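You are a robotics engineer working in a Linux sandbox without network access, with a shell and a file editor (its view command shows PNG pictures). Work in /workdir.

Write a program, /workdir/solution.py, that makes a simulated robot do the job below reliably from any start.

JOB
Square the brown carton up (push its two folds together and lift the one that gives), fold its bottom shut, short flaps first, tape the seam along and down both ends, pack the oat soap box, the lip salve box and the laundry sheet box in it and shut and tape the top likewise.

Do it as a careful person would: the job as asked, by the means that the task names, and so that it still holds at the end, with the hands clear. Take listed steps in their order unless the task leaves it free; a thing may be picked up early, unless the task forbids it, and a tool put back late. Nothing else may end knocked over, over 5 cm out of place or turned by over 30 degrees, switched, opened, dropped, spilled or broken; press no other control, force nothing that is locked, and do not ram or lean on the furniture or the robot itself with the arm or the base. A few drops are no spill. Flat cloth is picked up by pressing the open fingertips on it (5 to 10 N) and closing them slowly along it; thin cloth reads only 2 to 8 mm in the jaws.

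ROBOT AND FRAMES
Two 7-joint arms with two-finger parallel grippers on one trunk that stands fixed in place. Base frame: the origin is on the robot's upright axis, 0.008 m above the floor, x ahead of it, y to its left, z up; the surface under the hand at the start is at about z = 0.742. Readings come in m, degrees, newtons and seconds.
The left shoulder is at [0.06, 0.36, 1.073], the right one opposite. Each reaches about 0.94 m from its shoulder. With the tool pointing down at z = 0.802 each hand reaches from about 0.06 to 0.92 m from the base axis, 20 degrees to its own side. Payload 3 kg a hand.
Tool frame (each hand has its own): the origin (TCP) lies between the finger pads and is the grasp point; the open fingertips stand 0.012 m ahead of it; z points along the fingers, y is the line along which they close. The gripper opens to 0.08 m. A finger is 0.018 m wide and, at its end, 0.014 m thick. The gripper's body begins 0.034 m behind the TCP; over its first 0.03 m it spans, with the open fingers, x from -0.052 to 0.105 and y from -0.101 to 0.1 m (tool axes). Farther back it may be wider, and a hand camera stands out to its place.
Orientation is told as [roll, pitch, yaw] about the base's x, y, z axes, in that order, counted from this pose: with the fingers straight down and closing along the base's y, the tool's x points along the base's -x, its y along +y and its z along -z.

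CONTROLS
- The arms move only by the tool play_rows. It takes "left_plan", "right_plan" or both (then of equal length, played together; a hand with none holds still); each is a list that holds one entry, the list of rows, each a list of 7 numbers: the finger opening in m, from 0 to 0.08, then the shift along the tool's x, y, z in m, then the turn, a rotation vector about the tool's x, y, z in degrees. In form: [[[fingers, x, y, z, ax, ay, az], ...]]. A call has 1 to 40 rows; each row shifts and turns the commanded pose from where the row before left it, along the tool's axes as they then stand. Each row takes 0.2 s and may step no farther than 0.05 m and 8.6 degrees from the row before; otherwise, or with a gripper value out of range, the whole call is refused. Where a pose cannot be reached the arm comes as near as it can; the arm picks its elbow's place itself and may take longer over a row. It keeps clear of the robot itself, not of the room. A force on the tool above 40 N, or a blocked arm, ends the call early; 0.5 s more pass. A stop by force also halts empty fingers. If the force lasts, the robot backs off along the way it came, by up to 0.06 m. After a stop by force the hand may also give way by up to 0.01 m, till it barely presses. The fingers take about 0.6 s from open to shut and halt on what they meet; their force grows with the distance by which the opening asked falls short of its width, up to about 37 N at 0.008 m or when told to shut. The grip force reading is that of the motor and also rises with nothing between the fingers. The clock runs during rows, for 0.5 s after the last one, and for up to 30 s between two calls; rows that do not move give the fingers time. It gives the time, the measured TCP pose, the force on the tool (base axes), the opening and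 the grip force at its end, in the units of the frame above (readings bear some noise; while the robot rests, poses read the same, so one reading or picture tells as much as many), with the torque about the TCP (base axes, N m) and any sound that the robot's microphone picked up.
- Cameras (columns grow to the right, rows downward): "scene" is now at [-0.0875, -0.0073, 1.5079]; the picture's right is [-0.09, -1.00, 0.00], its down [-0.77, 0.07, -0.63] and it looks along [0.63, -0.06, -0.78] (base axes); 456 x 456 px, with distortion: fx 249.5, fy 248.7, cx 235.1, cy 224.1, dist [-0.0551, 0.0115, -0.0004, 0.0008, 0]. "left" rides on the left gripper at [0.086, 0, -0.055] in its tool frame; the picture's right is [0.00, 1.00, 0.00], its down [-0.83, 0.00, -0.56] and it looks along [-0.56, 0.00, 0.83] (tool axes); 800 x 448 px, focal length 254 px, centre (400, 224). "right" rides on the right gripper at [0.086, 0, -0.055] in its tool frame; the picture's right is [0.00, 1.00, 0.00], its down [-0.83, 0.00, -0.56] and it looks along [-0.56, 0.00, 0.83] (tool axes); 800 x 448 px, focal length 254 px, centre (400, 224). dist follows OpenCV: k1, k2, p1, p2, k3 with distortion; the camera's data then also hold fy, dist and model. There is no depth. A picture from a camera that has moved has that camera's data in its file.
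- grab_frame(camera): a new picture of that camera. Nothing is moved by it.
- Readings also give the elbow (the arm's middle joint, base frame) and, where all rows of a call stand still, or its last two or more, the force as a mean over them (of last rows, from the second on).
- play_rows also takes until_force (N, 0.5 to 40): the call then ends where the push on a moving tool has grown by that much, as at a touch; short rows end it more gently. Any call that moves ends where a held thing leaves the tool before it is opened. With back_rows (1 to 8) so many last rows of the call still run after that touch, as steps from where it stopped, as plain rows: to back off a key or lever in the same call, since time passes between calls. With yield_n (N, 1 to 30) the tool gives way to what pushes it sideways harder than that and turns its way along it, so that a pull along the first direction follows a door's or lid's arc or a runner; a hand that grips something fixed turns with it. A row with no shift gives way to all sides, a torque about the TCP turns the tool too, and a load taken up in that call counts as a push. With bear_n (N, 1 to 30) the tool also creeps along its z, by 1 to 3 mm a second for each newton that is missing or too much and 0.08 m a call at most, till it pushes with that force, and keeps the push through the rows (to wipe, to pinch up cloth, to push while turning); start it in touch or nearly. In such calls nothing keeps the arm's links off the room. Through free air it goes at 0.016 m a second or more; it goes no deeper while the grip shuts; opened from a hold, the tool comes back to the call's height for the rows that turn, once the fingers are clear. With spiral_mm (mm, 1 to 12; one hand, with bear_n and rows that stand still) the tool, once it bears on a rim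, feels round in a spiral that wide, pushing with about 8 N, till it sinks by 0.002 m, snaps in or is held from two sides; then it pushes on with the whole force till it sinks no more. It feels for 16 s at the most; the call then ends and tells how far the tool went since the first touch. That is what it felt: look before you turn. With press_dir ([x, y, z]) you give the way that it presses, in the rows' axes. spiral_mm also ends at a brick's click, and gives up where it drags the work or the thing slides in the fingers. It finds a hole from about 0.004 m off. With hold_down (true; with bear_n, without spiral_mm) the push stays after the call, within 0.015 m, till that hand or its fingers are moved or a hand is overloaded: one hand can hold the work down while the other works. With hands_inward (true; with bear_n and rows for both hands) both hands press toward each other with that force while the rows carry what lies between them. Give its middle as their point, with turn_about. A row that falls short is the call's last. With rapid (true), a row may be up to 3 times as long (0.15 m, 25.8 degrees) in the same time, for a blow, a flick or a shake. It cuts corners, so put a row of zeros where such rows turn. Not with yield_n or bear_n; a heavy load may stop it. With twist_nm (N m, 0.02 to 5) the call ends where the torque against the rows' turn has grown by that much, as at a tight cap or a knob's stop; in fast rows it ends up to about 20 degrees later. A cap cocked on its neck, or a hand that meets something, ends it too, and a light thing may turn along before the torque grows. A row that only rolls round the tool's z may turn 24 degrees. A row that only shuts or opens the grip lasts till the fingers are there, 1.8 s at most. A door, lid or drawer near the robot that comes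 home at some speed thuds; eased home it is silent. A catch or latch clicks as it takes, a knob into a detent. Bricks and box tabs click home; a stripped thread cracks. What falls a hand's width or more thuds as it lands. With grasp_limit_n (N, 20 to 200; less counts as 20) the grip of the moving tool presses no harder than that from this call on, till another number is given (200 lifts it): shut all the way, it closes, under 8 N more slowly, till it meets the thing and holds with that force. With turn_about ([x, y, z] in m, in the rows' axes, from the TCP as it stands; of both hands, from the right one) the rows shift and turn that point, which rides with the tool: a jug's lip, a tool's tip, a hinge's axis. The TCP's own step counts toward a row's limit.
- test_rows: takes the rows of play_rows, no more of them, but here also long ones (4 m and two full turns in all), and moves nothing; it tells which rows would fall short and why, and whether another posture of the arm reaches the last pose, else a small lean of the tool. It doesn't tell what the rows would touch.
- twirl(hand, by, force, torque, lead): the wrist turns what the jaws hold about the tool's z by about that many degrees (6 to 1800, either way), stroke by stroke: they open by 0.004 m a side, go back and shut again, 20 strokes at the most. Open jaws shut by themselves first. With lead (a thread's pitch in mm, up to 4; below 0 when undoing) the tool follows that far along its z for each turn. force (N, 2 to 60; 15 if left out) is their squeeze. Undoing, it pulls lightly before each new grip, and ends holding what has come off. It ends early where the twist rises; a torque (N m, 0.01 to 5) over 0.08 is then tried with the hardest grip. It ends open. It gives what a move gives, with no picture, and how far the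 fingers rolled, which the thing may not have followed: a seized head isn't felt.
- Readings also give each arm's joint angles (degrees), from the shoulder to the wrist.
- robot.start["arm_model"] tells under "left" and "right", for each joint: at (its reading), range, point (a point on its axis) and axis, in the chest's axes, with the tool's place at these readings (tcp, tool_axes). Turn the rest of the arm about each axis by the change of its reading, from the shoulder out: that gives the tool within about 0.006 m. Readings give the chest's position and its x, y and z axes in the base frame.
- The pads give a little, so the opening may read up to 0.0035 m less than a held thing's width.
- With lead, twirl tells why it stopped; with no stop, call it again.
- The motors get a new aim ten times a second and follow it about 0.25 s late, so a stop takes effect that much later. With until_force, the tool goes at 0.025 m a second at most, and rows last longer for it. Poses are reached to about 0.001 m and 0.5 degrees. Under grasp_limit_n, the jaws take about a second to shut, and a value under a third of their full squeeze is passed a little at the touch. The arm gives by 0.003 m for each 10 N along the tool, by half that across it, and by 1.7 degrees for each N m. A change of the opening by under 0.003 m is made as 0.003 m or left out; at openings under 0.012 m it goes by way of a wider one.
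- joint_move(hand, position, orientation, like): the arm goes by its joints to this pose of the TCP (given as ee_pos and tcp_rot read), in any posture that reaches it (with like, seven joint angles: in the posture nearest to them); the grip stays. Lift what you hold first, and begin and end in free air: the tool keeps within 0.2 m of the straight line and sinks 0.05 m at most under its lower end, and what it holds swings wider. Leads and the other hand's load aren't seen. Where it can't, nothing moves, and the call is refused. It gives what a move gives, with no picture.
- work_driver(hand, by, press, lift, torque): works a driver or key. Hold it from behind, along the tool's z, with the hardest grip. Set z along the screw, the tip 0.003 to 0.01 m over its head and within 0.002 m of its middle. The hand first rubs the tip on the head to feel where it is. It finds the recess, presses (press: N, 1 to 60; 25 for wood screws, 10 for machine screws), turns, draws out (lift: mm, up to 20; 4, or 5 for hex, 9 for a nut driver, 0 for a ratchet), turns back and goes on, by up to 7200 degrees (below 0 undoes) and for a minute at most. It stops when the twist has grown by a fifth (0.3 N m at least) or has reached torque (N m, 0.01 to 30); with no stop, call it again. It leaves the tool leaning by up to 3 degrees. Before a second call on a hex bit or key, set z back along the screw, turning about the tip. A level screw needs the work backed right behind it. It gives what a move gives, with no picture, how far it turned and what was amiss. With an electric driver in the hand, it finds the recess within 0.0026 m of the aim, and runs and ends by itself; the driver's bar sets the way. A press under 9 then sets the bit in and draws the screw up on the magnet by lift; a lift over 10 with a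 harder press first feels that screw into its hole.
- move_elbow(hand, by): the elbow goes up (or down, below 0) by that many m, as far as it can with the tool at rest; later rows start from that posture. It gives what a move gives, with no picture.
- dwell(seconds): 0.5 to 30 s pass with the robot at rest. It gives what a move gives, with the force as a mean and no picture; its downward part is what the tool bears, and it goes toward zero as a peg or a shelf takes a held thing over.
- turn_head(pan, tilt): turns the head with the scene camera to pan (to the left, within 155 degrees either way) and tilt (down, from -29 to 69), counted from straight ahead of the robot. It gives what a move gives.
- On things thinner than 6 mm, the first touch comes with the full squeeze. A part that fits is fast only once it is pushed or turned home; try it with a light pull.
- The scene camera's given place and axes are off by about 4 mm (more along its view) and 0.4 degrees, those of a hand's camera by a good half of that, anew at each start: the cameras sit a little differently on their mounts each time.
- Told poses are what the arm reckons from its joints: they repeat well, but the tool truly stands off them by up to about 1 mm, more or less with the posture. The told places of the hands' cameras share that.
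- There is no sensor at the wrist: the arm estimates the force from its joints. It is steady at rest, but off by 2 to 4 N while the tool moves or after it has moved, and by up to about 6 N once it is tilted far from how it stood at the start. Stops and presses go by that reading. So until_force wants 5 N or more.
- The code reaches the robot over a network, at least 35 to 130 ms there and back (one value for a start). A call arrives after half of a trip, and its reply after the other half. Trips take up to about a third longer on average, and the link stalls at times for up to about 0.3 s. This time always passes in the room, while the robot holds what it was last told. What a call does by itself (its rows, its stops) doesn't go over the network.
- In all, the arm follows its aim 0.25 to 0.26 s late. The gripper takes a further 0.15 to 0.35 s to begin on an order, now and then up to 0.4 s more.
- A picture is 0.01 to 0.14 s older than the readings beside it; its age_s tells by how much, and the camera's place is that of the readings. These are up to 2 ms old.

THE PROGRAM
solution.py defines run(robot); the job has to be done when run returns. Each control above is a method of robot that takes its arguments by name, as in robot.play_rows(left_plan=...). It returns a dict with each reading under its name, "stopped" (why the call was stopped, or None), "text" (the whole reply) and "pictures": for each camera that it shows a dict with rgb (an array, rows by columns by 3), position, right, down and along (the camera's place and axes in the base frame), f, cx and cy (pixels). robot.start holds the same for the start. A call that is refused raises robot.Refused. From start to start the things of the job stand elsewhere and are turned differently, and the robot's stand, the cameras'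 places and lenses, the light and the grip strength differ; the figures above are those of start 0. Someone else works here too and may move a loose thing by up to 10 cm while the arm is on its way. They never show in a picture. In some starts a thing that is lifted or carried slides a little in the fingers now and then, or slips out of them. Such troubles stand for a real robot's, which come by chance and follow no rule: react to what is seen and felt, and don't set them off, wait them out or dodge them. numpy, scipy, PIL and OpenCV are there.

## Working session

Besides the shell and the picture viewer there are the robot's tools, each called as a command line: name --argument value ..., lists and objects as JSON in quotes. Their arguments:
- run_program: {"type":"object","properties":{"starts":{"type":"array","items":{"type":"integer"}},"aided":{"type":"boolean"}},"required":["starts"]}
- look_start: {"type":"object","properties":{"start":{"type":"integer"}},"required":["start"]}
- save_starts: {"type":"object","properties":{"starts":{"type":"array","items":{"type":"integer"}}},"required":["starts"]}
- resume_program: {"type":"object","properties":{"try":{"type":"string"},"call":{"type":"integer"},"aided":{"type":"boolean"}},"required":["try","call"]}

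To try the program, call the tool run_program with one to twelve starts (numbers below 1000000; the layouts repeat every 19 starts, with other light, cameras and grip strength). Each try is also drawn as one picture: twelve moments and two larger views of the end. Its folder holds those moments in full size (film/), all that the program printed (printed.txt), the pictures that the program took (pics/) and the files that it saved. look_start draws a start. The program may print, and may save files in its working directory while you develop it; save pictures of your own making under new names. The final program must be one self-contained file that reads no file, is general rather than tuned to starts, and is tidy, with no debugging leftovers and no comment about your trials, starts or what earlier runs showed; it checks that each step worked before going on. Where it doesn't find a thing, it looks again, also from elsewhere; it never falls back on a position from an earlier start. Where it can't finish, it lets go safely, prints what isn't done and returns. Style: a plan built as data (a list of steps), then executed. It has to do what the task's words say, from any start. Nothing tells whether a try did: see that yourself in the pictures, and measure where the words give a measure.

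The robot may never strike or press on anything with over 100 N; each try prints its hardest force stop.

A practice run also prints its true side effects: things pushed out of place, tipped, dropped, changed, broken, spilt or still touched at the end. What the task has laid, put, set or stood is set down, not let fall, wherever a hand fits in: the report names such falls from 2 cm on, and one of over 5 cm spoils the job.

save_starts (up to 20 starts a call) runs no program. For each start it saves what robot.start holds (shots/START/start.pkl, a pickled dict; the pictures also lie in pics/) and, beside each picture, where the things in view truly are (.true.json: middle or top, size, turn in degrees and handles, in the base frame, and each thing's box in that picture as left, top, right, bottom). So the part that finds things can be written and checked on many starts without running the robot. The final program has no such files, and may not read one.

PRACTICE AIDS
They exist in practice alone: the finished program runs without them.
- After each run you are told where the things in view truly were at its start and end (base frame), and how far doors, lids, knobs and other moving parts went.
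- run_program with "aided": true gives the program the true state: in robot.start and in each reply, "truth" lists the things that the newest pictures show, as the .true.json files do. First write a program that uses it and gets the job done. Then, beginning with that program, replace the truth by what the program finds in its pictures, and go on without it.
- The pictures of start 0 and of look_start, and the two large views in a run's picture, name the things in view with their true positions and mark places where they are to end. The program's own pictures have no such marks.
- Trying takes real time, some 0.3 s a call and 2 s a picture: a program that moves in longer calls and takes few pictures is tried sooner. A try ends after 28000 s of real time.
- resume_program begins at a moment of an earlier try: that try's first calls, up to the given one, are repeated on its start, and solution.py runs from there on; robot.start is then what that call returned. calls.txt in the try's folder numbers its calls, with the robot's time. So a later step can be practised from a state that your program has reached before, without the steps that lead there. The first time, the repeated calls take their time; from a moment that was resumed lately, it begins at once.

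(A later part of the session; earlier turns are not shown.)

```bash
cd /workdir && wc -l src/*.py && cat src/a_base.py src/b_arms.py
```

```text
  154 src/a_base.py
  227 src/b_arms.py
  310 src/c_things.py
  324 src/d_eyes.py
  187 src/e_plan.py
  557 src/f_steps.py
 1759 total
"""Squares up a flat carton, shuts and tapes its bottom, packs three boxes, shuts and tapes its top.

Lengths are in metres, angles in degrees, places in the base frame. PLAN, at the end, lists the steps.
"""
from contextlib import suppress
from dataclasses import dataclass, replace
from functools import partial
from heapq import heappop, heappush
from itertools import product
from typing import Callable, NamedTuple

import cv2
import numpy as np
from scipy import ndimage
from scipy.spatial.transform import Rotation

# ---------------------------------------------------------------- geometry

UP = np.array([0.0, 0.0, 1.0])
FINGERS_DOWN = np.diag([-1.0, 1.0, -1.0])


def sin(angle):
    return np.sin(np.radians(angle))


def cos(angle):
    return np.cos(np.radians(angle))


def norm(vector):
    return np.linalg.norm(vector, axis=-1)


def unit(vector):
    return vector / np.maximum(norm(vector), 1e-12)[..., None]


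def level(angle):
    """The level unit vector of this azimuth."""
    return np.array([cos(angle), sin(angle), 0.0])


def azimuth(vector):
    return np.degrees(np.arctan2(vector[1], vector[0]))


def wrap(angle, around=0.0, period=360.0):
    return (angle - around + period / 2) % period - period / 2 + around


def turn(axis, angle):
    return Rotation.from_rotvec(np.asarray(axis) * angle, degrees=True).as_matrix()


def turn_between(axes, other):
    """Rotation vector from one orientation to another, in the first one's axes."""
    return Rotation.from_matrix(axes.T @ other).as_rotvec(degrees=True)


def tool_axes(pointing, camera_side):
    z = unit(pointing)
    x = unit(camera_side - z * (camera_side @ z))
    return np.column_stack([x, np.cross(z, x), z])


def leaning(back, side, angle):
    """Tool axes of a hand that points against `back` and leans to `side`, its camera's side."""
    return tool_axes(-back * cos(angle) - side * sin(angle), side * cos(angle) - back * sin(angle))


def sweep(first, last, step):
    return np.linspace(first, last, int(np.ceil(abs(last - first) / step)) + 1)


class Pose(NamedTuple):
    """Place, orientation and finger opening of a hand."""
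    place: np.ndarray
    axes: np.ndarray
    opening: float

    def moved(self, shift):
        return self._replace(place=self.place + shift)

    def backed(self, distance):
        return self.moved(-distance * self.axes[:, 2])

    def opened(self, opening):
        return self._replace(opening=opening)


def tip_pose(point, axes, opening, normal):
    """The pose whose fingertips touch, at `point`, a surface with this normal."""
    return Pose(point + 0.009 * abs(axes[:, 0] @ normal) * normal - 0.012 * axes[:, 2], axes, opening)


def subdivide(start, goal, count):
    """Poses in even steps from `start` (left out) to `goal`."""
    spin = turn_between(start.axes, goal.axes)
    return [Pose(start.place + (goal.place - start.place) * share, start.axes @ turn(spin, share), goal.opening)
            for share in np.arange(1, count + 1) / count]


def steps_between(start, goal, shift, angle):
    needed = max(norm(goal.place - start.place) / shift, norm(turn_between(start.axes, goal.axes)) / angle)
    return max(1, int(np.ceil(needed - 1e-6)))


def tilt_and_yaw(axes):
    """Splits an orientation into a yaw with the fingers down and a tilt (rotation vector) after it."""
    tilt = unit(np.cross(-UP, axes[:, 2])) * np.degrees(np.arccos(np.clip(-axes[2, 2], -1, 1)))
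    return tilt, azimuth(-(turn(tilt, -1) @ axes)[:, 0])


# A shape is an array of blocks; a block is its middle and the three vectors from there to its faces.
CORNERS = np.array([(1, *signs) for signs in product((-1, 1), repeat=3)], float)


def within(shape, points):
    """Each point in the axes of each block, and the blocks' half sizes."""
    return (points - shape[:, :1]) @ unit(shape[:, 1:]).transpose(0, 2, 1), norm(shape[:, 1:])[:, None]


def outside(shape, points):
    """How far the nearest of the points stays outside the shape."""
    local, half = within(shape, points.reshape(-1, 3))
    return (np.abs(local) - half).max(-1).min()


def edge_points(shape, spacing):
    """Points along the blocks' edges: the block's index, the weights of its four rows, the edge's axis."""
    index, weights, axis = [], [], []
    for (i, block), k in product(enumerate(shape), (1, 2, 3)):
        count = max(1, round(2 * norm(block[k]) / spacing))
        along = np.repeat(CORNERS[CORNERS[:, k] > 0], count, 0)
        along[:, k] = np.tile((2 * np.arange(count) + 1) / count - 1, 4)
        weights.append(along)
        index += [i] * len(along)
        axis += [k] * len(along)
    return np.array(index), np.vstack(weights), np.array(axis)


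def points_of(shape, index, weights):
    return np.einsum("nk,nkd->nd", weights, shape[index])


def outline_points(shape):
    return points_of(shape, *edge_points(shape, 0.015)[:2])


class Trouble(Exception):
    """A step did not go as it should."""


# ---------------------------------------------------------------- arms

HANDS = ("left", "right")
SHOULDER = {"left": np.array([0.06, 0.36, 1.073]), "right": np.array([0.06, -0.36, 1.073])}
OTHER = {"left": "right", "right": "left"}
ARM_THICKNESS = 0.115


def from_shoulder(hand, place):
    """The level vector from a shoulder to a place."""
    return (place - SHOULDER[hand]) * [1, 1, 0]


def raised(hand, pose, height):
    """The pose lifted to this height, and drawn in where the arm would get too long for that."""
    wrist = norm(from_shoulder(hand, pose.backed(0.21).place))
    rise = max(0.0, height - pose.place[2])
    return pose.moved(rise * UP - unit(from_shoulder(hand, pose.place)) * np.clip(wrist - 0.72, 0, rise / 3))


def hand_shape(pose):
    """Fingertips, finger links, palm, motor, the wrist's grip, wrist and, last, the camera."""
    side = pose.opening / 2
    parts = [((0, sign * (side + 0.007), -0.002), (0.009, 0.007, 0.014)) for sign in (-1, 1)]
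    parts += [((0, sign * (side + 0.017), -0.026), (0.011, 0.015, 0.012)) for sign in (-1, 1)]
    parts += [((0, 0, -0.07), (0.028, 0.102, 0.036)), ((-0.04, 0, -0.065), (0.012, 0.03, 0.018)),
              ((-0.055, 0, -0.13), (0.033, 0.03, 0.02)), ((0, 0, -0.2), (0.046, 0.046, 0.094)),
              ((0.087, 0, -0.075), (0.018, 0.024, 0.025))]
    return np.array([[pose.place + pose.axes @ middle, *(pose.axes * half).T] for middle, half in parts])


class Kinematics:
    """Model of one arm, to tell beforehand how far a path stays from the joints' ends."""

    def __init__(self, model, chest):
        self.zero = np.radians(model["at"])
        self.low, self.high = np.radians(model["range"]).T
        self.points = np.array(model["point"]) + chest
        self.axes = unit(np.array(model["axis"], float))
        self.tcp = np.array(model["tcp"]) + chest
        self.tool = Rotation.from_matrix(np.array(model["tool_axes"]).T).as_matrix()
        self.cross = np.array([np.cross(np.eye(3), axis) for axis in self.axes])

    def forward(self, joints):
        """Tool place and axes, joint points and joint axes for a batch of postures."""
        spin, shift = np.tile(np.eye(3), (len(joints), 1, 1)), np.zeros((len(joints), 3))
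        points, axes = [], []
        for i, cross in enumerate(self.cross):
            points.append(spin @ self.points[i] + shift)
            axes.append(spin @ self.axes[i])
            angle = (joints[:, i] - self.zero[i])[:, None, None]
            spin = spin @ (np.eye(3) + np.sin(angle) * cross + (1 - np.cos(angle)) * (cross @ cross))
            shift = points[-1] - spin @ self.points[i]
        return spin @ self.tcp + shift, spin @ self.tool, np.stack(points, 1), np.stack(axes, 1)

    def solve(self, pose, joints, rounds):
        """Brings a batch of postures to the pose; gives them and their margins (below 0: falls short)."""
        middle, half = (self.low + self.high) / 2, (self.high - self.low) / 2
        for remaining in range(rounds, -1, -1):
            place, tool, points, axes = self.forward(joints)
            twist = Rotation.from_matrix(pose.axes @ tool.transpose(0, 2, 1)).as_rotvec()
            error = np.hstack([pose.place - place, 0.3 * twist])[..., None]
            if not remaining:
                break
            transposed = np.concatenate([np.cross(axes, place[:, None] - points), 0.3 * axes], 2)
            jacobian = transposed.transpose(0, 2, 1)
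            ease = (-0.1 * (((joints - middle) / half) ** 5 + joints * np.eye(7)[2]) * (remaining > 3))[..., None]
            damped = jacobian @ transposed + 2e-4 * np.eye(6)
            step = (ease + transposed @ np.linalg.solve(damped, error - jacobian @ ease))[..., 0]
            step /= np.maximum(1, np.abs(step).max(1, keepdims=True) / 0.4)
            joints = np.clip(joints + step, self.low, self.high)
        miss = norm(error[..., 0])
        margin = np.degrees(np.minimum(joints - self.low, self.high - joints).min(1))
        bend = np.degrees(joints[:, 3])  # the elbow is to be neither straight nor folded, and above the work
        margin = np.min([margin, (bend - 30) * 0.6, 168 - bend, (points[:, 3, 2] - 1.0) * 300], 0)
        return joints, np.where(miss < 0.002, margin, -1000 * miss)

    def follow(self, path, joints=None):
        """The postures along a path and its least margin, from the given posture or else with the elbow up."""
        if joints is None:
            swing = azimuth(path[0].backed(0.2).place - self.points[0]) * self.axes[0, 2]
            seeds = [(swing, 20, 0, 110, roll, 60, spin) for roll in (0, -120, 120) for spin in (-150, -45, 60)]
            joints, least = self.solve(path[0], np.radians(seeds), 30)
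        else:
            joints, least = np.radians([joints]), np.full(1, np.inf)
        postures = [joints]
        for start, goal in zip(path, path[1:]):
            for pose in subdivide(start, goal, steps_between(start, goal, 0.05, 12)):
                joints, margin = self.solve(pose, joints, 7)
                least = np.minimum(least, margin)
            postures.append(joints)
        return np.array(postures)[:, np.argmax(least)], least.max()

    def margin(self, path, joints=None):
        return self.follow(path, joints)[1]

    def balls(self, postures):
        """For each posture, the middles of balls that fill the elbow and forearm, and of those that fill the hand."""
        place, tool, points, axes = self.forward(postures)
        back = axes[:, 4] * np.sign(self.axes[4] @ (self.points[3] - self.points[4]))
        inward = -axes[:, 5] * np.sign(self.axes[5, 1] * self.points[0, 1])
        arm = [points[:, 3] + aside * axes[:, 3] for aside in (-0.055, 0.055)]
        arm += [points[:, 5] + along * back + aside * inward for along, aside in ((0, 0), (0, 0.06), (0.1, 0.06), (0.2, 0.02), (0.3, 0))]
        hand = [place + tool @ point for point in ((0, -0.05, -0.07), (0, 0.05, -0.07), (0.05, 0, -0.07), (0, 0, -0.16), (0, 0, -0.25))]
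        return np.stack(arm, 1), np.stack(hand, 1)


def arm_gap(models, postures):
    """Least room between either arm and the other arm or its hand, the two going through their postures in step."""
    (left_arm, left_hand), (right_arm, right_hand) = (models[hand].balls(postures[hand]) for hand in HANDS)
    pairs = (left_arm, right_arm), (left_arm, right_hand), (left_hand, right_arm)
    return min(norm(left[:, :, None] - right[:, None]).min() for left, right in pairs) - ARM_THICKNESS


class Arms:
    """Moves the hands through poses given in the base frame."""

    def __init__(self, robot):
        self.robot = robot
        self.reading = robot.start
        chest = np.array(robot.start["chest position"])
        self.model = {hand: Kinematics(robot.start["arm_model"][hand], chest) for hand in HANDS}
        self.aim = {hand: self.pose(hand) for hand in HANDS}

    def pose(self, hand):
        axes = Rotation.from_euler("xyz", self.reading[hand + "_tcp_rot"], degrees=True).as_matrix()
        return Pose(np.array(self.reading[hand + "_ee_pos"]), axes @ FINGERS_DOWN, self.opening(hand))

    def opening(self, hand):
        return float(np.clip(self.reading[hand + "_width"], 0, 0.08))

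    def holds(self, hand, width):
        """Whether the shut fingers rest on something of this width."""
        return self.aim[hand].opening == 0 and max(0.0008, width - 0.005) < self.opening(hand) < width + 0.004

    def joints(self, hand):
        return self.reading[hand + "_joint angles"]

    def force(self, hand):
        return np.array(self.reading[hand + "_wrist_force"])

    def heard(self, sound):
        return any(line.startswith("heard") and sound in line for line in self.reading["text"].splitlines())

    def wait(self, seconds):
        self.reading = self.robot.dwell(seconds=seconds)

    def rows(self, hand, poses):
        rows = []
        for pose in poses:
            last, self.aim[hand] = self.aim[hand], pose
            shift = last.axes.T @ (pose.place - last.place)
            rows.append([float(pose.opening), *shift.tolist(), *turn_between(last.axes, pose.axes).tolist()])
        return rows

    def move(self, paths, step=0.04, angle=8.0, **options):
        """Moves hands in step through their poses; tells whether a touch that was asked for ended it."""
        paths = {hand: path if isinstance(path, list) else [path] for hand, path in paths.items()}
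        tracks = {hand: [self.aim[hand]] for hand in paths}
        for i in range(max(map(len, paths.values()))):
            goals = {hand: path[min(i, len(path) - 1)] for hand, path in paths.items()}
            count = max(steps_between(tracks[hand][-1], goals[hand], step, angle) for hand in paths)
            for hand in paths:
                tracks[hand] += subdivide(tracks[hand][-1], goals[hand], count)
        for first in range(1, max(map(len, tracks.values())), 40):
            plans = {hand + "_plan": [self.rows(hand, tracks[hand][first:first + 40])] for hand in paths}
            self.reading = self.robot.play_rows(**plans, **options)
            text, stopped = self.reading["text"], self.reading["stopped"]
            short = [hand for hand in paths if hand + " hand out of reach" in text]
            for hand in paths if stopped else short:
                self.aim[hand] = self.pose(hand).opened(self.aim[hand].opening)
            if stopped and "as was asked" in stopped:
                return True
            if stopped or short:
                raise Trouble(stopped or f"the {short[0]} hand could not reach its pose")
        return False

    def shift(self, shifts, **options):
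        return self.move({hand: self.aim[hand].moved(shift) for hand, shift in shifts.items()}, **options)

    def grip(self, hand, opening, **options):
        self.move({hand: self.aim[hand].opened(opening)}, **options)
        return self.opening(hand)

    def route(self, hand, goal, height):
        """Way to a pose: up to `height`, across with the wrist turned the way that it can go, and down."""
        start = self.aim[hand]
        first, last = raised(hand, start, height), raised(hand, goal, height)
        (tilt, yaw), (end_tilt, end_yaw) = tilt_and_yaw(start.axes), tilt_and_yaw(goal.axes)
        short_way = wrap(end_yaw - yaw)
        routes = [[first, *(Pose(first.place + (last.place - first.place) * share,
                                 turn(tilt + (end_tilt - tilt) * share, 1) @ turn(UP, yaw + spin * share) @ FINGERS_DOWN,
                                 goal.opening) for share in np.linspace(0, 1, 7)[1:]), goal]
                  for spin in (short_way, short_way - np.copysign(360, short_way))]
        return max(routes, key=lambda path: self.model[hand].margin([start, *path], self.joints(hand)))

    def carry(self, hand, goal, height):
        self.move({hand: self.route(hand, goal, height)})

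    def swing(self, hand, goal, posture):
        """Goes by the joints, which, unlike rows, leaves the elbow no room to drift."""
        angles = Rotation.from_matrix(goal.axes @ FINGERS_DOWN).as_euler("xyz", degrees=True)
        try:
            self.reading = self.robot.joint_move(hand=hand, position=goal.place.tolist(), orientation=angles.tolist(),
                                                 like=np.degrees(posture).tolist())
        except self.robot.Refused:
            return self.carry(hand, goal, 0)
        stopped = self.reading["stopped"]
        self.aim[hand] = (self.pose(hand) if stopped else goal).opened(self.aim[hand].opening)
        if stopped:
            raise Trouble(stopped)

    def travel(self, goals, height):
        """Takes empty hands up to `height`, across, first the one that makes way for the other, and down."""
        goals = {hand: goal for hand, goal in goals.items() if steps_between(self.aim[hand], goal, 0.001, 0.5) > 1}
        if any(self.aim[hand].place[2] < height for hand in goals):
            self.move({hand: raised(hand, self.aim[hand], height) for hand in goals})
        above = {hand: raised(hand, goal, height) for hand, goal in goals.items()}
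        now = {hand: np.radians([self.joints(hand)]) for hand in HANDS}
        ways = {hand: np.linspace(now[hand][0], self.model[hand].follow([goals[hand], above[hand]])[0][-1], 5)[1:]
                for hand in goals}
        for hand in sorted(goals, key=lambda hand: -arm_gap(self.model, {**now, hand: ways[hand]})):
            self.swing(hand, above[hand], ways[hand][-1])
        if any(goal.place[2] < height or goal.opening != self.aim[hand].opening for hand, goal in goals.items()):
            self.move(goals)
```

```bash
cd /workdir && cat src/c_things.py src/d_eyes.py
```

```text
# ---------------------------------------------------------------- the things of the job

CARD = 0.0036
HALF_LENGTH, HALF_WIDTH = 0.11, 0.0747  # the carton's inside
END = HALF_LENGTH + CARD
FLAP = 0.076
UNFOLDED, SPREAD, SHUT = (0, 0, 0, 0), (0, 0, -60, -60), (90, 90, 90, 90)
FLAT = 2.0  # the angle between the walls of the flat carton
FLAT_TOP = 2 * CARD + 2 * HALF_WIDTH * sin(FLAT)
LONG_HINGE, SHORT_HINGE = 0.051, 0.0465  # from the walls' middle
TRAY_SIZE, TRAY_FLOOR = (0.26, 0.17, 0.01), 0.004
HANDLE_WIDTH = 0.022
GUN_RESTS = {0: (0, 0.029), 90: (6.6, 0.024), 180: (2, 0.028), 270: (21.5, 0.052)}  # by roll: pitch, height of the grip
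ROLLER = np.array([-0.179, -0.033, 0.0])  # the tape gun's roller, in the axes of the hand that holds it
ROLLER_RADIUS = 0.012
PAD_LEAN = 14  # fingers that lean more than this meet the card with their slippery shells, not their pads


class Colour(NamedTuple):
    """Hue, saturation and brightness, each as the four corners of a trapezoid."""
    hue: tuple
    saturation: tuple
    value: tuple = (0.05, 0.25, 1.0, 1.1)


BROWN = Colour((8, 20, 38, 50), (0.2, 0.5, 1.0, 1.1))
RED = Colour((-24, -12, 12, 19), (0.45, 0.62, 1.0, 1.1))
YELLOW = Colour((32, 42, 58, 68), (0.35, 0.7, 1.0, 1.1))
PINK = Colour((-55, -40, 2, 16), (0.15, 0.3, 0.52, 0.66))
BLUE = Colour((190, 205, 238, 255), (0.15, 0.42, 1.0, 1.1))
DARK = Colour((-181, -180, 180, 181), (-0.1, 0.0, 1.0, 1.1), (-0.1, 0.0, 0.12, 0.45))
GUN = "tape gun"
BOXES = {"oat soap box": ((0.088, 0.055, 0.032), YELLOW),
         "lip salve box": ((0.075, 0.050, 0.022), PINK),
         "laundry sheet box": ((0.105, 0.052, 0.030), BLUE)}


@dataclass(frozen=True)
class Thing:
    """Something on the table: the point under it and the azimuth of its `ahead` axis."""
    foot: np.ndarray
    heading: float

    @property
    def ahead(self):
        return level(self.heading)

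    @property
    def right(self):
        return level(self.heading - 90)

    def point(self, right=0.0, ahead=0.0, up=0.0):
        return self.foot + right * self.right + ahead * self.ahead + up * UP

    def block(self, middle, size, twist=0):
        axes = np.array([level(self.heading + twist - 90), level(self.heading + twist), UP])
        return [self.point(*middle), *(axes * np.array(size)[:, None] / 2)]

    def near(self, other):
        return norm((self.foot - other.foot)[:2]) < 0.006 and abs(wrap(self.heading - other.heading)) < 3

    def varied(self, change):
        """The thing moved by x, y, z and turned."""
        return replace(self, foot=self.foot + change[:3], heading=self.heading + change[3])


@dataclass(frozen=True)
class Box(Thing):
    size: tuple  # along `ahead`, along `right`, upward
    colour: Colour = None

    def shape(self):
        length, width, height = self.size
        return np.array([self.block((0, 0, height / 2), (width, length, height))])

    def paint(self):
        """The parts that have its colour: a stripe on each side of the label."""
        length, width, height = self.size
        return np.array([self.block((side * width, 0, 0.85 * height), (0.3 * width, length, 0.3 * height))
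                         for side in (-0.35, 0.35)])

    def headroom(self):
        """The space that a hand passes through to take it."""
        return np.array([self.block((0, 0, 0.17), (0.21, 0.12, 0.28))])


@dataclass(frozen=True)
class Gun(Thing):
    """`foot` is under the place where it is gripped, `ahead` is toward the roller."""
    roll: int = 0  # about its handle, from lying on its side plate
    colour = RED

    def posed(self, *blocks):
        pitch, height = GUN_RESTS[self.roll]
        spin, middles = turn(self.right, pitch) @ turn(self.ahead, self.roll), np.eye(4, 1)
        return (np.array(blocks) - middles * self.foot) @ spin.T + middles * self.point(up=height)

    def shape(self):
        """Its handle, its reel of tape and, unless it lies on that, its side plate."""
        reel = [self.block((-0.026, 0.075, 0), (0.108, 0.029, 0.048), twist) for twist in range(0, 180, 30)]
        plate = [self.block((right, ahead, -0.0275), (width, length, 0.003), twist) for right, ahead, width, length, twist in
                 ((-0.012, 0.056, 0.056, 0.12, 0), (0.006, 0.072, 0.034, 0.15, -5), (0.001, 0.131, 0.036, 0.085, -42))
                 if self.roll]
        return self.posed(self.block((0, -0.051, 0), (0.021, 0.128, 0.031 if self.roll % 180 else 0.026)), *reel, *plate)

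    def paint(self):
        hub = [self.block((-0.026, 0.075, 0.025), (0.064, 0.027, 0.002), twist) for twist in range(0, 180, 45)]
        return self.shape()[:1] if self.roll else np.vstack([self.shape()[:1], self.posed(*hub)])

    def headroom(self):
        return np.array([self.block((0, -0.027, 0.17), (0.21, 0.16, 0.28))])

    def nose(self):
        return self.posed(self.block((0.01, 0.155, 0), (0.03, 0.09, 0.058), -45))


@dataclass(frozen=True)
class Carton(Thing):
    """Its long walls run along `right`. Lying, its bottom flaps point against `ahead`."""
    stance: str  # "lying" on a long wall, "inverted" or "upright"
    corner: float = 90.0  # angle between the walls
    flaps: tuple = UNFOLDED  # the upper ones, folded inward: left, right, near, far
    colour = BROWN

    @property
    def middle(self):
        """Height of the walls' middle when it stands."""
        return LONG_HINGE + (FLAP if self.stance == "inverted" else CARD / 2)

    @property
    def lid(self):
        """Height of the shut flaps' upper face."""
        return self.middle + LONG_HINGE + CARD / 2

    def middle_point(self):
        if self.stance == "lying":
            return self.point(HALF_WIDTH * cos(self.corner), 0, CARD + HALF_WIDTH * sin(self.corner))
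        return self.point(up=self.middle)

    def shape(self):
        """For each side its wall, its upper and its lower flap."""
        u, centre = self.right, self.middle_point()
        tube, across = (-self.ahead, UP) if self.stance == "lying" else (UP, self.ahead)
        short, end = u * cos(self.corner) + across * sin(self.corner), u * sin(self.corner) - across * cos(self.corner)
        sides = [(sign * HALF_LENGTH * u, sign * end, HALF_WIDTH * short, SHORT_HINGE) for sign in (-1, 1)]
        sides += [(sign * HALF_WIDTH * short, sign * across, HALF_LENGTH * u, LONG_HINGE) for sign in (-1, 1)]
        blocks = []
        for (offset, out, span, hinge), upper in zip(sides, self.flaps):
            wall = centre + offset + CARD / 2 * out
            blocks.append([wall, span, hinge * tube, CARD / 2 * out])
            for way, angle in ((tube, upper), (-tube, 90 if self.stance == "upright" else 0)):
                half = FLAP / 2 * (way * cos(angle) - out * sin(angle))
                blocks.append([wall + hinge * way + half, span, half, CARD / 2 * (out * cos(angle) + way * sin(angle))])
        return np.array(blocks)

    paint = shape

    def bulk(self):
        """One block round it all."""
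        axes = np.array([self.right, self.ahead, UP])
        corners = (CORNERS @ self.shape() - self.foot) @ axes.T
        low, high = corners.min((0, 1)), corners.max((0, 1))
        return np.array([self.block((low + high) / 2, high - low)])

    def varied(self, change):
        """Further entries of `change` are for the corner and the flaps."""
        return replace(super().varied(change), corner=self.corner + change[4], flaps=tuple(self.flaps + change[5:]))


# ---------------------------------------------------------------- poses of the hands at these things

def drag_pose(carton, depth):
    """The right hand's pads on the middle of the flat carton."""
    return tip_pose(carton.point(HALF_WIDTH, up=FLAT_TOP - depth), turn(UP, carton.heading) @ FINGERS_DOWN, 0.08, UP)


def stop_pose(carton, corner, press):
    """The left fingertips at the lying carton's left fold; as the wall rises, they climb it and lean away from it."""
    height = np.interp(corner, [40, 80], [0.0032, 0.058])
    wall = max(0.0, height - CARD - CARD * cos(corner)) * cos(corner) / sin(corner) - CARD * sin(corner)
    axes = leaning(UP, -carton.right, max(8, corner - 50))
    return Pose(carton.point(-HALF_LENGTH + wall + press, up=height) - axes @ [-0.009, 0, 0.012], axes, 0.06)


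def lift_pose(carton, corner, press):
    """The edges of the right fingertips in the crease of the right fold."""
    crease = carton.point(HALF_LENGTH, up=CARD) + turn(-carton.ahead, corner) @ (
        (2 * HALF_WIDTH - press) * carton.right - 0.001 * UP)
    axes = leaning(UP, -carton.right, -12)
    return Pose(crease - axes @ [0.009, 0, 0.012], axes, 0.05)


def fold_poses(carton, corner, press):
    return {"left": stop_pose(carton, corner, press), "right": lift_pose(carton, corner, press)}


def cradle_pose(carton, corner, press):
    """The right hand astride the raised fold: one finger beside it, the other bearing on the top by `press`."""
    lean, opening = 20, 0.055
    overlap = opening * sin(lean) - CARD - CARD * cos(corner)
    fold = carton.point(HALF_LENGTH + 2 * HALF_WIDTH * cos(corner) + CARD * sin(corner), 0,
                        2 * CARD + 2 * HALF_WIDTH * sin(corner))
    tip = fold - overlap * min(sin(lean) / cos(lean), cos(corner) / sin(corner)) * carton.right - (opening * sin(lean) + press) * UP
    axes = turn(carton.ahead, lean) @ turn(UP, carton.heading) @ FINGERS_DOWN
    return Pose(tip + axes @ [0, opening / 2, -0.012], axes, opening)


def stand_up_path(carton, spot):
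    """Left hand pinching the lying carton's upper bottom flap, then tipping it up onto `spot`."""
    u, v = carton.right, carton.ahead
    half_wall = HALF_WIDTH * (u * cos(carton.corner) + UP * sin(carton.corner))
    middle = carton.point(up=CARD) + half_wall
    grip = half_wall + CARD / 2 * UP - (LONG_HINGE + 0.058) * v - 0.04 * u
    slant = np.interp(carton.heading, [-20, 15], [0, 18])
    axes = tool_axes(v * cos(slant) + u * sin(slant), -u)
    path = [Pose(middle + grip, axes, 0.0)]
    for tip in sweep(0, 90, 10):
        spin = turn(UP, (spot.heading - carton.heading) * (tip / 90) ** 2) @ turn(-u, tip)
        place = middle + (spot.foot - middle) * [1, 1, 0] * sin(tip)
        rise = (middle - carton.foot)[2] * (cos(tip) - 1) + (LONG_HINGE + FLAP) * sin(tip) + 0.045
        path.append(Pose(place + rise * UP + spin @ grip, spin @ axes, 0.0))
    return path + [path[-1].moved(-0.044 * UP)]


def short_flap_poses(carton, angles, gap=0.0):
    """Each hand's inner finger on the outside of its short flap, the two folded by these angles."""
    leans = np.interp(angles[0], [110, 140], [28, 12]), np.interp(angles[1], [30, 90], [-10, 0])
    poses = {}
    for hand, out, angle, lean in zip(HANDS, (-carton.right, carton.right), angles, leans):
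        axes = tool_axes(-UP * cos(lean) - out * sin(lean), np.cross(out, UP))
        inward = UP * sin(lean) - out * cos(lean)
        along, normal = UP * cos(angle) - out * sin(angle), out * cos(angle) + UP * sin(angle)
        tip = (carton.point(up=carton.middle + SHORT_HINGE) + HALF_LENGTH * out
               + np.interp(angle, [0, 60], [0.062, 0.04]) * along
               + (CARD / 2 + gap + 0.007 * abs(inward @ normal)) * normal)
        poses[hand] = Pose(tip - 0.047 * inward - 0.012 * axes[:, 2], axes, 0.08)
    return poses


def long_flap_poses(carton, angle, face=1, beyond=0.0):
    """Both hands' fingertips on the outer (face 1) or inner (face -1) side of the long flaps."""
    poses = {}
    lean = np.interp(angle, [-60, 0], [35, 28]) if face > 0 else 18
    radius = beyond + (np.interp(angle, [-50, 0, 45, 90], [0.06, 0.055, 0.055, 0.045]) if face > 0 else 0.056)
    for hand, out in (("left", carton.ahead), ("right", -carton.ahead)):
        along, normal = UP * cos(angle) - out * sin(angle), face * (out * cos(angle) + UP * sin(angle))
        hinge = carton.point(up=carton.middle + LONG_HINGE) + (HALF_WIDTH + CARD / 2) * out
        poses[hand] = tip_pose(hinge + radius * along + CARD / 2 * normal, leaning(UP, out, lean), 0.07, normal)
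    return poses


def slide_poses(carton, press):
    """Fingertips on both long walls, to slide and turn the carton on the table."""
    return {hand: tip_pose(carton.point(up=carton.middle) + (HALF_WIDTH + CARD - press) * out,
                           leaning(UP, out, 38), 0.08, out)
            for hand, out in (("left", carton.ahead), ("right", -carton.ahead))}


def roll_poses(carton, height, press, roll):
    """Pads pressing on the long walls: the right hand rolls the carton, the left one is its pivot."""
    v = carton.ahead
    reach = HALF_WIDTH + CARD - press
    rolled = leaning(-v, turn(v, roll) @ -UP, -PAD_LEAN * cos(roll))
    return {"left": tip_pose(carton.point(0, reach, height - 0.007), leaning(v, UP, PAD_LEAN), 0.0, v),
            "right": tip_pose(carton.point(0, -reach, height), rolled, 0.08, -v)}


def straddle_pose(carton, depth):
    """Left hand with a finger on each long flap, near the end where the tape comes last."""
    return tip_pose(carton.point(-0.07, up=carton.lid - depth), leaning(UP, carton.right, -25), 0.07, UP)


def steady_pose(carton, depth, lean):
    """Left hand on the far flap's outer part, out of the gun's way."""
    return tip_pose(carton.point(0, 0.058, carton.lid - depth), leaning(UP, carton.ahead, lean), 0.08, UP)


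def gun_grip_pose(gun):
    return Pose(gun.point(0, -0.028 * (gun.roll == 180), GUN_RESTS[gun.roll][1]), turn(UP, gun.heading) @ FINGERS_DOWN, 0.0)


def gun_stand_pose(gun):
    """The hand that took the gun with its side plate up, now holding it with the reel's rim over the table."""
    return Pose(gun.point(up=0.135), turn(gun.right, -21) @ turn(gun.ahead, 80) @ gun_grip_pose(gun).axes, 0.0)


def roller_pose(carton, along, height, pitch):
    """Right hand with the gun's roller in the seam's plane, `height` over the lid, the handle raised by `pitch`."""
    axes = tool_axes(carton.ahead, UP * sin(pitch) - carton.right * cos(pitch))
    return Pose(carton.point(along, up=carton.lid + height) - axes @ ROLLER, axes, 0.0)


def box_pose(box, side, opening=0.0):
    """A hand at the box's top, tilted so that its camera, to `side` along the box, clears the carton's rim."""
    return Pose(box.point(0, side * 0.004, box.size[2] - 0.002), leaning(UP, side * box.ahead, -18), opening)


def view_pose(target, side, distance, height):
    """Puts a hand's camera `distance` to this side of the target, which it then sees clear of its fingers."""
    eye = np.append((target + distance * level(side))[:2], height)
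    lean = np.degrees(np.arctan2(distance, height - target[2])) - 20
    axes = leaning(UP, level(side), lean)
    return Pose(eye - axes @ [0.086, 0, -0.055], axes, 0.08)


def together(poses):
    """Turns a list of poses for both hands into a path for each."""
    return {hand: [pair[hand] for pair in poses] for hand in HANDS}


# ---------------------------------------------------------------- seeing

GRAIN = 0.0013  # the models are no truer than this, however near the camera comes
< truncated lines 314-354 >
...p.uint8)
        for corners in CORNERS @ hands:
            if self.depth(corners).min() > 0.02:
                cv2.fillConvexPoly(self.clear, cv2.convexHull(self.project(corners).astype(np.int32)), 0)
        self.clear = cv2.erode(self.clear, np.ones((21, 21), np.uint8), borderValue=0)
        self.matches = {}

    def depth(self, points):
        return (points - self.place) @ self.axes[2]

    def project(self, points):
        local = (points - self.place) @ self.axes.T
        flat = np.clip(local[..., :2] / np.maximum(local[..., 2:], 0.01), -6, 6)
        radius = np.minimum((flat ** 2).sum(-1, keepdims=True), 3)
        return self.centre + self.focal * flat * (1 + radius * (self.lens[0] + radius * self.lens[1]))

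    @staticmethod
    def sample(image, pixels):
        """Values of an image at a two-dimensional array of pixels."""
        return cv2.remap(image, pixels.astype(np.float32), None, cv2.INTER_LINEAR)

    def shows(self, points):
        return (self.depth(points) > 0.03) & (self.sample(self.clear, self.project(points)) > 0)

    def match(self, colour):
        """How well each pixel has this colour, from 0 to 1."""
        if colour not in self.matches:
            hue, saturation, value = self.hsv.transpose(2, 0, 1)
            self.matches[colour] = (np.interp(wrap(hue, np.mean(colour.hue)), colour.hue, [0, 1, 1, 0])
                                    * np.interp(saturation, colour.saturation, [0, 1, 1, 0])
                                    * np.interp(value, colour.value, [0, 1, 1, 0])).astype(np.float32)
        return self.matches[colour]

    def tally(self, shape, colour):
        """Of the shape's silhouette and of a band round it: how much has the colour, how much is in view."""
        pixels = self.project(CORNERS @ shape) / 2
        low, high = pixels.min((0, 1)), pixels.max((0, 1))
        band = int(np.clip(0.06 * norm(high - low), 2, 10))
        left, top = np.maximum(low.astype(int) - band, 0)
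        right, bottom = np.maximum(high.astype(int) + band + 2, 0)
        window = np.s_[2 * top:2 * bottom:2, 2 * left:2 * right:2]
        clear, match = self.clear[window], self.match(colour)[window]
        if not clear.size or self.depth(shape[:, 0]).max() < 0.03:
            return np.zeros((2, 2))
        masks = [mask & clear > 0 for mask in silhouette(pixels - (left, top), clear.shape, band)]
        return np.array([(match[mask].sum(), mask.sum()) for mask in masks])

    def edges(self, shape):
        """The points of the blocks' outlines that are in view: index, weights, pixel, and a step across the edge."""
        spacing = min(0.012, norm(shape[:, 1:]).max() / 6)
        index, weights, axis = edge_points(shape, spacing)
        points, along = points_of(shape, index, weights), shape[index, axis]
        facing = np.sign(np.einsum("nkd,nd->nk", shape[index, 1:], self.place - points) * weights[:, 1:])
        facing[np.arange(len(axis)), axis - 1] = 0
        keep = (facing.sum(1) == 0) & (norm(along) > spacing / 3)
        index, weights, points, along = index[keep], weights[keep], points[keep], unit(along[keep])
        (ends, half), (eye, _) = within(shape, points), within(shape, self.place[None])
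        limits = np.array([(sign * (half + 0.001) - eye) / (ends - eye + 1e-12) for sign in (-1, 1)])
        enter, leave = limits.min(0).max(-1), limits.max(0).min(-1)
        hidden = (enter < np.minimum(leave, 1)) & (leave > 0) & (np.arange(len(shape))[:, None] != index)
        pixels = self.project(points)
        normals = unit(self.project(points + 0.001 * along) - pixels)[:, ::-1] * [1, -1]
        normals *= np.maximum(1, GRAIN * self.focal[0] / np.maximum(self.depth(points), 0.03))[:, None]
        keep = ~hidden.any(0) & self.shows(points[None])[0]
        return index[keep], weights[keep], pixels[keep], normals[keep]

    def steps(self, pixels, normals, reach):
        """Strength of the picture's edges at whole steps along each normal, out to `reach` either way."""
        if not len(pixels):
            return np.zeros((0, 2 * reach + 1))
        line = pixels[:, None] + np.arange(-reach - 1, reach + 2)[:, None] * normals[:, None]
        aside = normals[:, None, ::-1] * [1, -1]
        tones = sum(self.sample(self.tones, line + offset * aside) for offset in (-2, 0, 2)) / 3
        return norm(tones[:, 2:] - tones[:, :-2])


def contrast(views, thing):
    """How much more of its colour lies within the thing's silhouette than round it."""
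    paint = thing.paint()
    (inside, area), (around, band) = sum(view.tally(paint, thing.colour) for view in views)
    return inside / (area + 5) - around / (band + 1)


def climb(views, thing, steps):
    """Shifts the thing by ever smaller steps to where its silhouette fits best."""
    best = contrast(views, thing)
    for scale in (1, 0.4, 0.15):
        moves = [sign * scale * move for move in np.diag(steps) if move.any() for sign in (-1, 1)]
        for _ in range(8):
            before = best
            for move in moves:
                other = thing.varied(move)
                score = contrast(views, other)
                if score > best:
                    thing, best = other, score
            if best < before + 0.002:
                break
    return thing


def edge_support(views, thing):
    """For each point of the outline that is in view, how clearly the pictures show an edge there."""
    shape = thing.shape()
    steps = np.vstack([view.steps(*view.edges(shape)[2:], 4) for view in views])
    peak = steps[:, 3:6].max(1)
    return np.clip(peak / 0.15, 0, 1) * (peak / (steps.max(1) + 1e-6)) ** 2


def refine(views, thing, spread, reaches=(7, 5, 3, 3)):
    """Fits the outline to the pictures' edges; `spread` tells how unsure each figure of the thing is."""
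    freedoms = np.array([move for move in np.diag(spread) if move.any()])
    first, change = thing, np.zeros(len(freedoms))
    for reach in reaches:
        shape, nudged = thing.shape(), [thing.varied(0.01 * move).shape() for move in freedoms]
        offsets = np.arange(-reach, reach + 1)
        slopes, misses, trusts = [], [], []
        for view in views:
            index, weights, pixels, normals = view.edges(shape)
            steps = view.steps(pixels, normals, reach + 1)
            crests = (steps[:, 1:-1] >= steps[:, :-2]) & (steps[:, 1:-1] > steps[:, 2:])
            best = np.argmax(steps[:, 1:-1] * crests * np.exp(-(offsets / reach) ** 2), 1)
            rows = np.arange(len(best))
            before, peak, after = (steps[rows, best + k] for k in range(3))
            misses.append(offsets[best] + np.clip((after - before) / (4 * peak - 2 * (after + before) + 1e-6), -1, 1))
            trusts.append(np.clip(peak / 0.3, 0, 1) ** 2 * crests[rows, best])
            slopes.append([100 * ((view.project(points_of(other, index, weights)) - pixels) * normals).sum(1)
                           / norm(normals) ** 2 for other in nudged])
        slope, trust = np.hstack(slopes), np.hstack(trusts)
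        miss = np.hstack(misses) + change @ slope
        for _ in range(5):
            weighted = slope * trust / (1 + (3 * (miss - change @ slope) / reach) ** 2)
            change = np.linalg.solve(weighted @ slope.T + 4 * np.eye(len(change)), weighted @ miss)
        thing = first.varied(change @ freedoms)
    return thing


def likeness(views, thing):
    """Colour and outline taken together, from 0 to 2."""
    support = edge_support(views, thing)
    return contrast(views, thing) + support.sum() / (len(support) + 2)


def quality(views, thing):
    """Above 1 where the pictures bear the thing out."""
    support = edge_support(views, thing)
    return min(contrast(views, thing) / 0.28, support.sum() / (len(support) + 2) / 0.66)


def best_fit(views, fits):
    """The fit that accounts for most of what the pictures show."""
    return max(filter(None, fits), default=None,
               key=lambda thing: contrast(views, thing) * (edge_support(views, thing) - 0.55).sum())


def search(views, guesses, fit):
    """Fits the likeliest guesses; gives the best fit, or None where even that is poor."""
    likeliest = sorted(guesses, key=lambda guess: -contrast(views, guess))[:4]
    return best_fit(views, [thing for thing in map(fit, likeliest) if thing and quality(views, thing) > 1])


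def scatter(views, thing, patch, reach, turns):
    """Guesses within reach: where, on a map of the thing's colour, its `patch` fits at one of these turns."""
    cell, corners = 0.004, CORNERS @ patch - thing.foot
    ticks = np.arange(-reach, reach, cell)
    feet = thing.foot + np.stack(np.meshgrid(ticks, ticks, [0]), -1)[:, :, 0]
    grid = feet + corners[..., 2].mean() * UP
    seen = [view.shows(grid) for view in views]
    colours = sum(view.sample(view.match(thing.colour), view.project(grid)) * shown for view, shown in zip(views, seen))
    colours = (colours / np.maximum(sum(seen), 1)).astype(np.float32)
    half, fits = int(norm(corners).max() / cell) + 5, []
    for angle in turns:
        inside, around = silhouette((corners @ turn(UP, angle).T)[..., :2] / cell + half, (2 * half + 1,) * 2, 3)
        fits.append(cv2.filter2D(colours, -1, inside / inside.sum() - around / around.sum()))
    fit, angles = np.max(fits, 0), np.array(turns)[np.argmax(fits, 0)]
    peaks = (fit == ndimage.maximum_filter(fit, 5)) & (fit > 0.05)
    return [replace(thing, foot=feet[peaks][i], heading=thing.heading + angles[peaks][i])
            for i in np.argsort(-fit[peaks])[:12]]


def find_carton(views, carton, reach, height=0.0):
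    """Looks within `reach` of the given carton; `height` tells how unsure the table's height is."""
    corner = 2 if carton.stance != "lying" else 15 * (carton.corner > FLAT)
    in_view = (2, 3) if max(carton.flaps[2:]) > 20 else (2, 3, 0, 1)  # folded, the long flaps hide the short ones
    loose = [i for i in in_view if carton.flaps[i] not in (0, 90)]

    def fit(guess):
        starts = guess, climb(views, guess, [0.015, 0.015, 0, 6, 7 * (corner > 5), 0, 0, 0, 0])
        guess = max((refine(views, start, [0.01, 0.01, height, 4, corner, 0, 0, 0, 0]) for start in starts),
                    key=partial(likeness, views))
        for i in loose + loose[:-1]:
            tries = [guess.varied(np.eye(9)[5 + i] * (angle - guess.flaps[i]))
                     for angle in (sweep(-25, 99, 2) if i < 2 else sweep(-91, 89, 2))]
            guess = max(tries, key=lambda other: (edge_support(views, other) - 0.55).sum()
                        - 0.15 * min(20, abs(other.flaps[i] - carton.flaps[i])))
        return refine(views, guess, [0.005, 0.005, height, 2, corner, *(4 * (i in loose) for i in range(4))], (4, 3))

    return search(views, [carton], fit) or search(views, scatter(views, carton, carton.bulk(), reach, range(-84, 90, 12)), fit)


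def still_there(views, carton):
    seen = refine(views, carton, [0.004, 0.004, 0, 1.5, 2 * (carton.corner > FLAT), *(3 * (flap not in (0, 90)) for flap in carton.flaps)])
    return seen.near(carton) and quality(views, seen) > 1.05


def find_gun(views, gun, reach):
    def fit(guess):
        gun = refine(views, climb(views, guess, [0.008, 0.008, 0, 5]), [0.01, 0.01, 0, 4])
        whole = any(view.shows(gun.shape()[None, :2, 0]).all() for view in views)
        return gun if whole and edge_support(views, gun).mean() > 0.78 and likeness(views, gun) > 1.4 else None

    guesses = [scatter(views, form, form.paint(), reach, range(first, first + 180, 8))
               for form in (replace(gun, roll=roll) for roll in GUN_RESTS) for first in (-90, 90)]
    return max(filter(None, (search(views, some, fit) for some in ([gun], *guesses))), key=partial(likeness, views), default=None)


def find_box(views, box, reach):
    def fit(guess):
        return refine(views, climb(views, guess, [0.006, 0.006, 0, 8]), [0.01, 0.01, 0, 5], (4, 3, 3))

    return search(views, [box, *scatter(views, box, box.paint(), reach, range(-90, 90, 10))], fit)


def taped_share(views, carton):
    """On how much of the seam, to both sides of it, the colour is richer than the card's."""
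    points = np.array([[carton.point(along, across, carton.lid) for along in np.linspace(-0.104, 0.104, 12)]
                       for across in (-0.05, 0.05, -0.008, 0.008)])
    rich = np.array([view.sample(view.tones, view.project(points))[..., 2] * view.shows(points).all(0) for view in views])
    return ((rich[:, 2:] - rich[:, :2]).max(0) > 0.45).all(0).mean()


def find_table_edge(views, carton):
    """The near edge of the table under the flat carton, with `ahead` pointing onto the table."""
    middle = carton.point(HALF_WIDTH)
    beside = np.array([[middle + 0.2 * side * carton.right + ahead * carton.ahead
                        for side in (-1, 1) for ahead in np.linspace(-0.15, 0.15, 30)]])
    alike = []
    for view in views:
        pixels = view.project(beside)
        tones = view.sample(view.tones, pixels)[view.sample(view.clear, pixels) > 0]
        alike.append(np.exp(-(norm(view.tones - np.median(tones, 0)) / 0.5) ** 2) if len(tones) else 0 * view.clear)
    offsets, edges = np.arange(-0.45, -0.05, 0.004), []
    for heading in range(-30, 31):
        grid = middle + offsets[:, None, None] * level(heading) + np.linspace(-0.4, 0.4, 41)[:, None] * level(heading + 90)
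        rise, count = 0, 20
        for view, like in zip(views, alike):
            like, clear = (view.sample(image, view.project(grid)) for image in (like, view.clear))
            both = clear[4:] & clear[:-4]
            rise, count = rise + ((like[4:] - like[:-4]) * both).sum(1), count + both.sum(1)
        best = np.argmax(rise / count)
        edges.append(((rise / count)[best], Thing(middle + offsets[best + 2] * level(heading), heading)))
    strength, edge = max(edges, key=lambda found: found[0])
    return edge if strength > 0.15 else None


class Eyes:
    """Takes pictures, and learns from the fingertips in them how each hand's camera sits on its mount."""

    def __init__(self, arms):
        self.arms = arms
        self.offsets = {hand: [] for hand in HANDS}

    def views(self, *cameras):
        hands = np.vstack([hand_shape(self.arms.pose(hand)) for hand in HANDS])
        views = []
        for camera in cameras:
            picture = self.arms.robot.grab_frame(camera=camera)["pictures"][camera]
            views.append(View(picture, hands))
            if camera in HANDS:
                views[-1].place -= self.offset(camera, picture)
        return views

    def offset(self, hand, picture):
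        pose, offsets = self.arms.pose(hand), self.offsets[hand]
        if pose.opening > 0.075 and len(offsets) < 5:
            views = [View(picture, np.zeros((0, 4, 3)))]
            pads = refine(views, climb(views, Pads(pose), [0.003] * 3), [0.003] * 3)
            if edge_support(views, pads).mean() > 0.86:
                offsets.append((pads.hand.place - pose.place) @ pose.axes)
        return pose.axes @ np.median(offsets, 0) if offsets else 0.0
```

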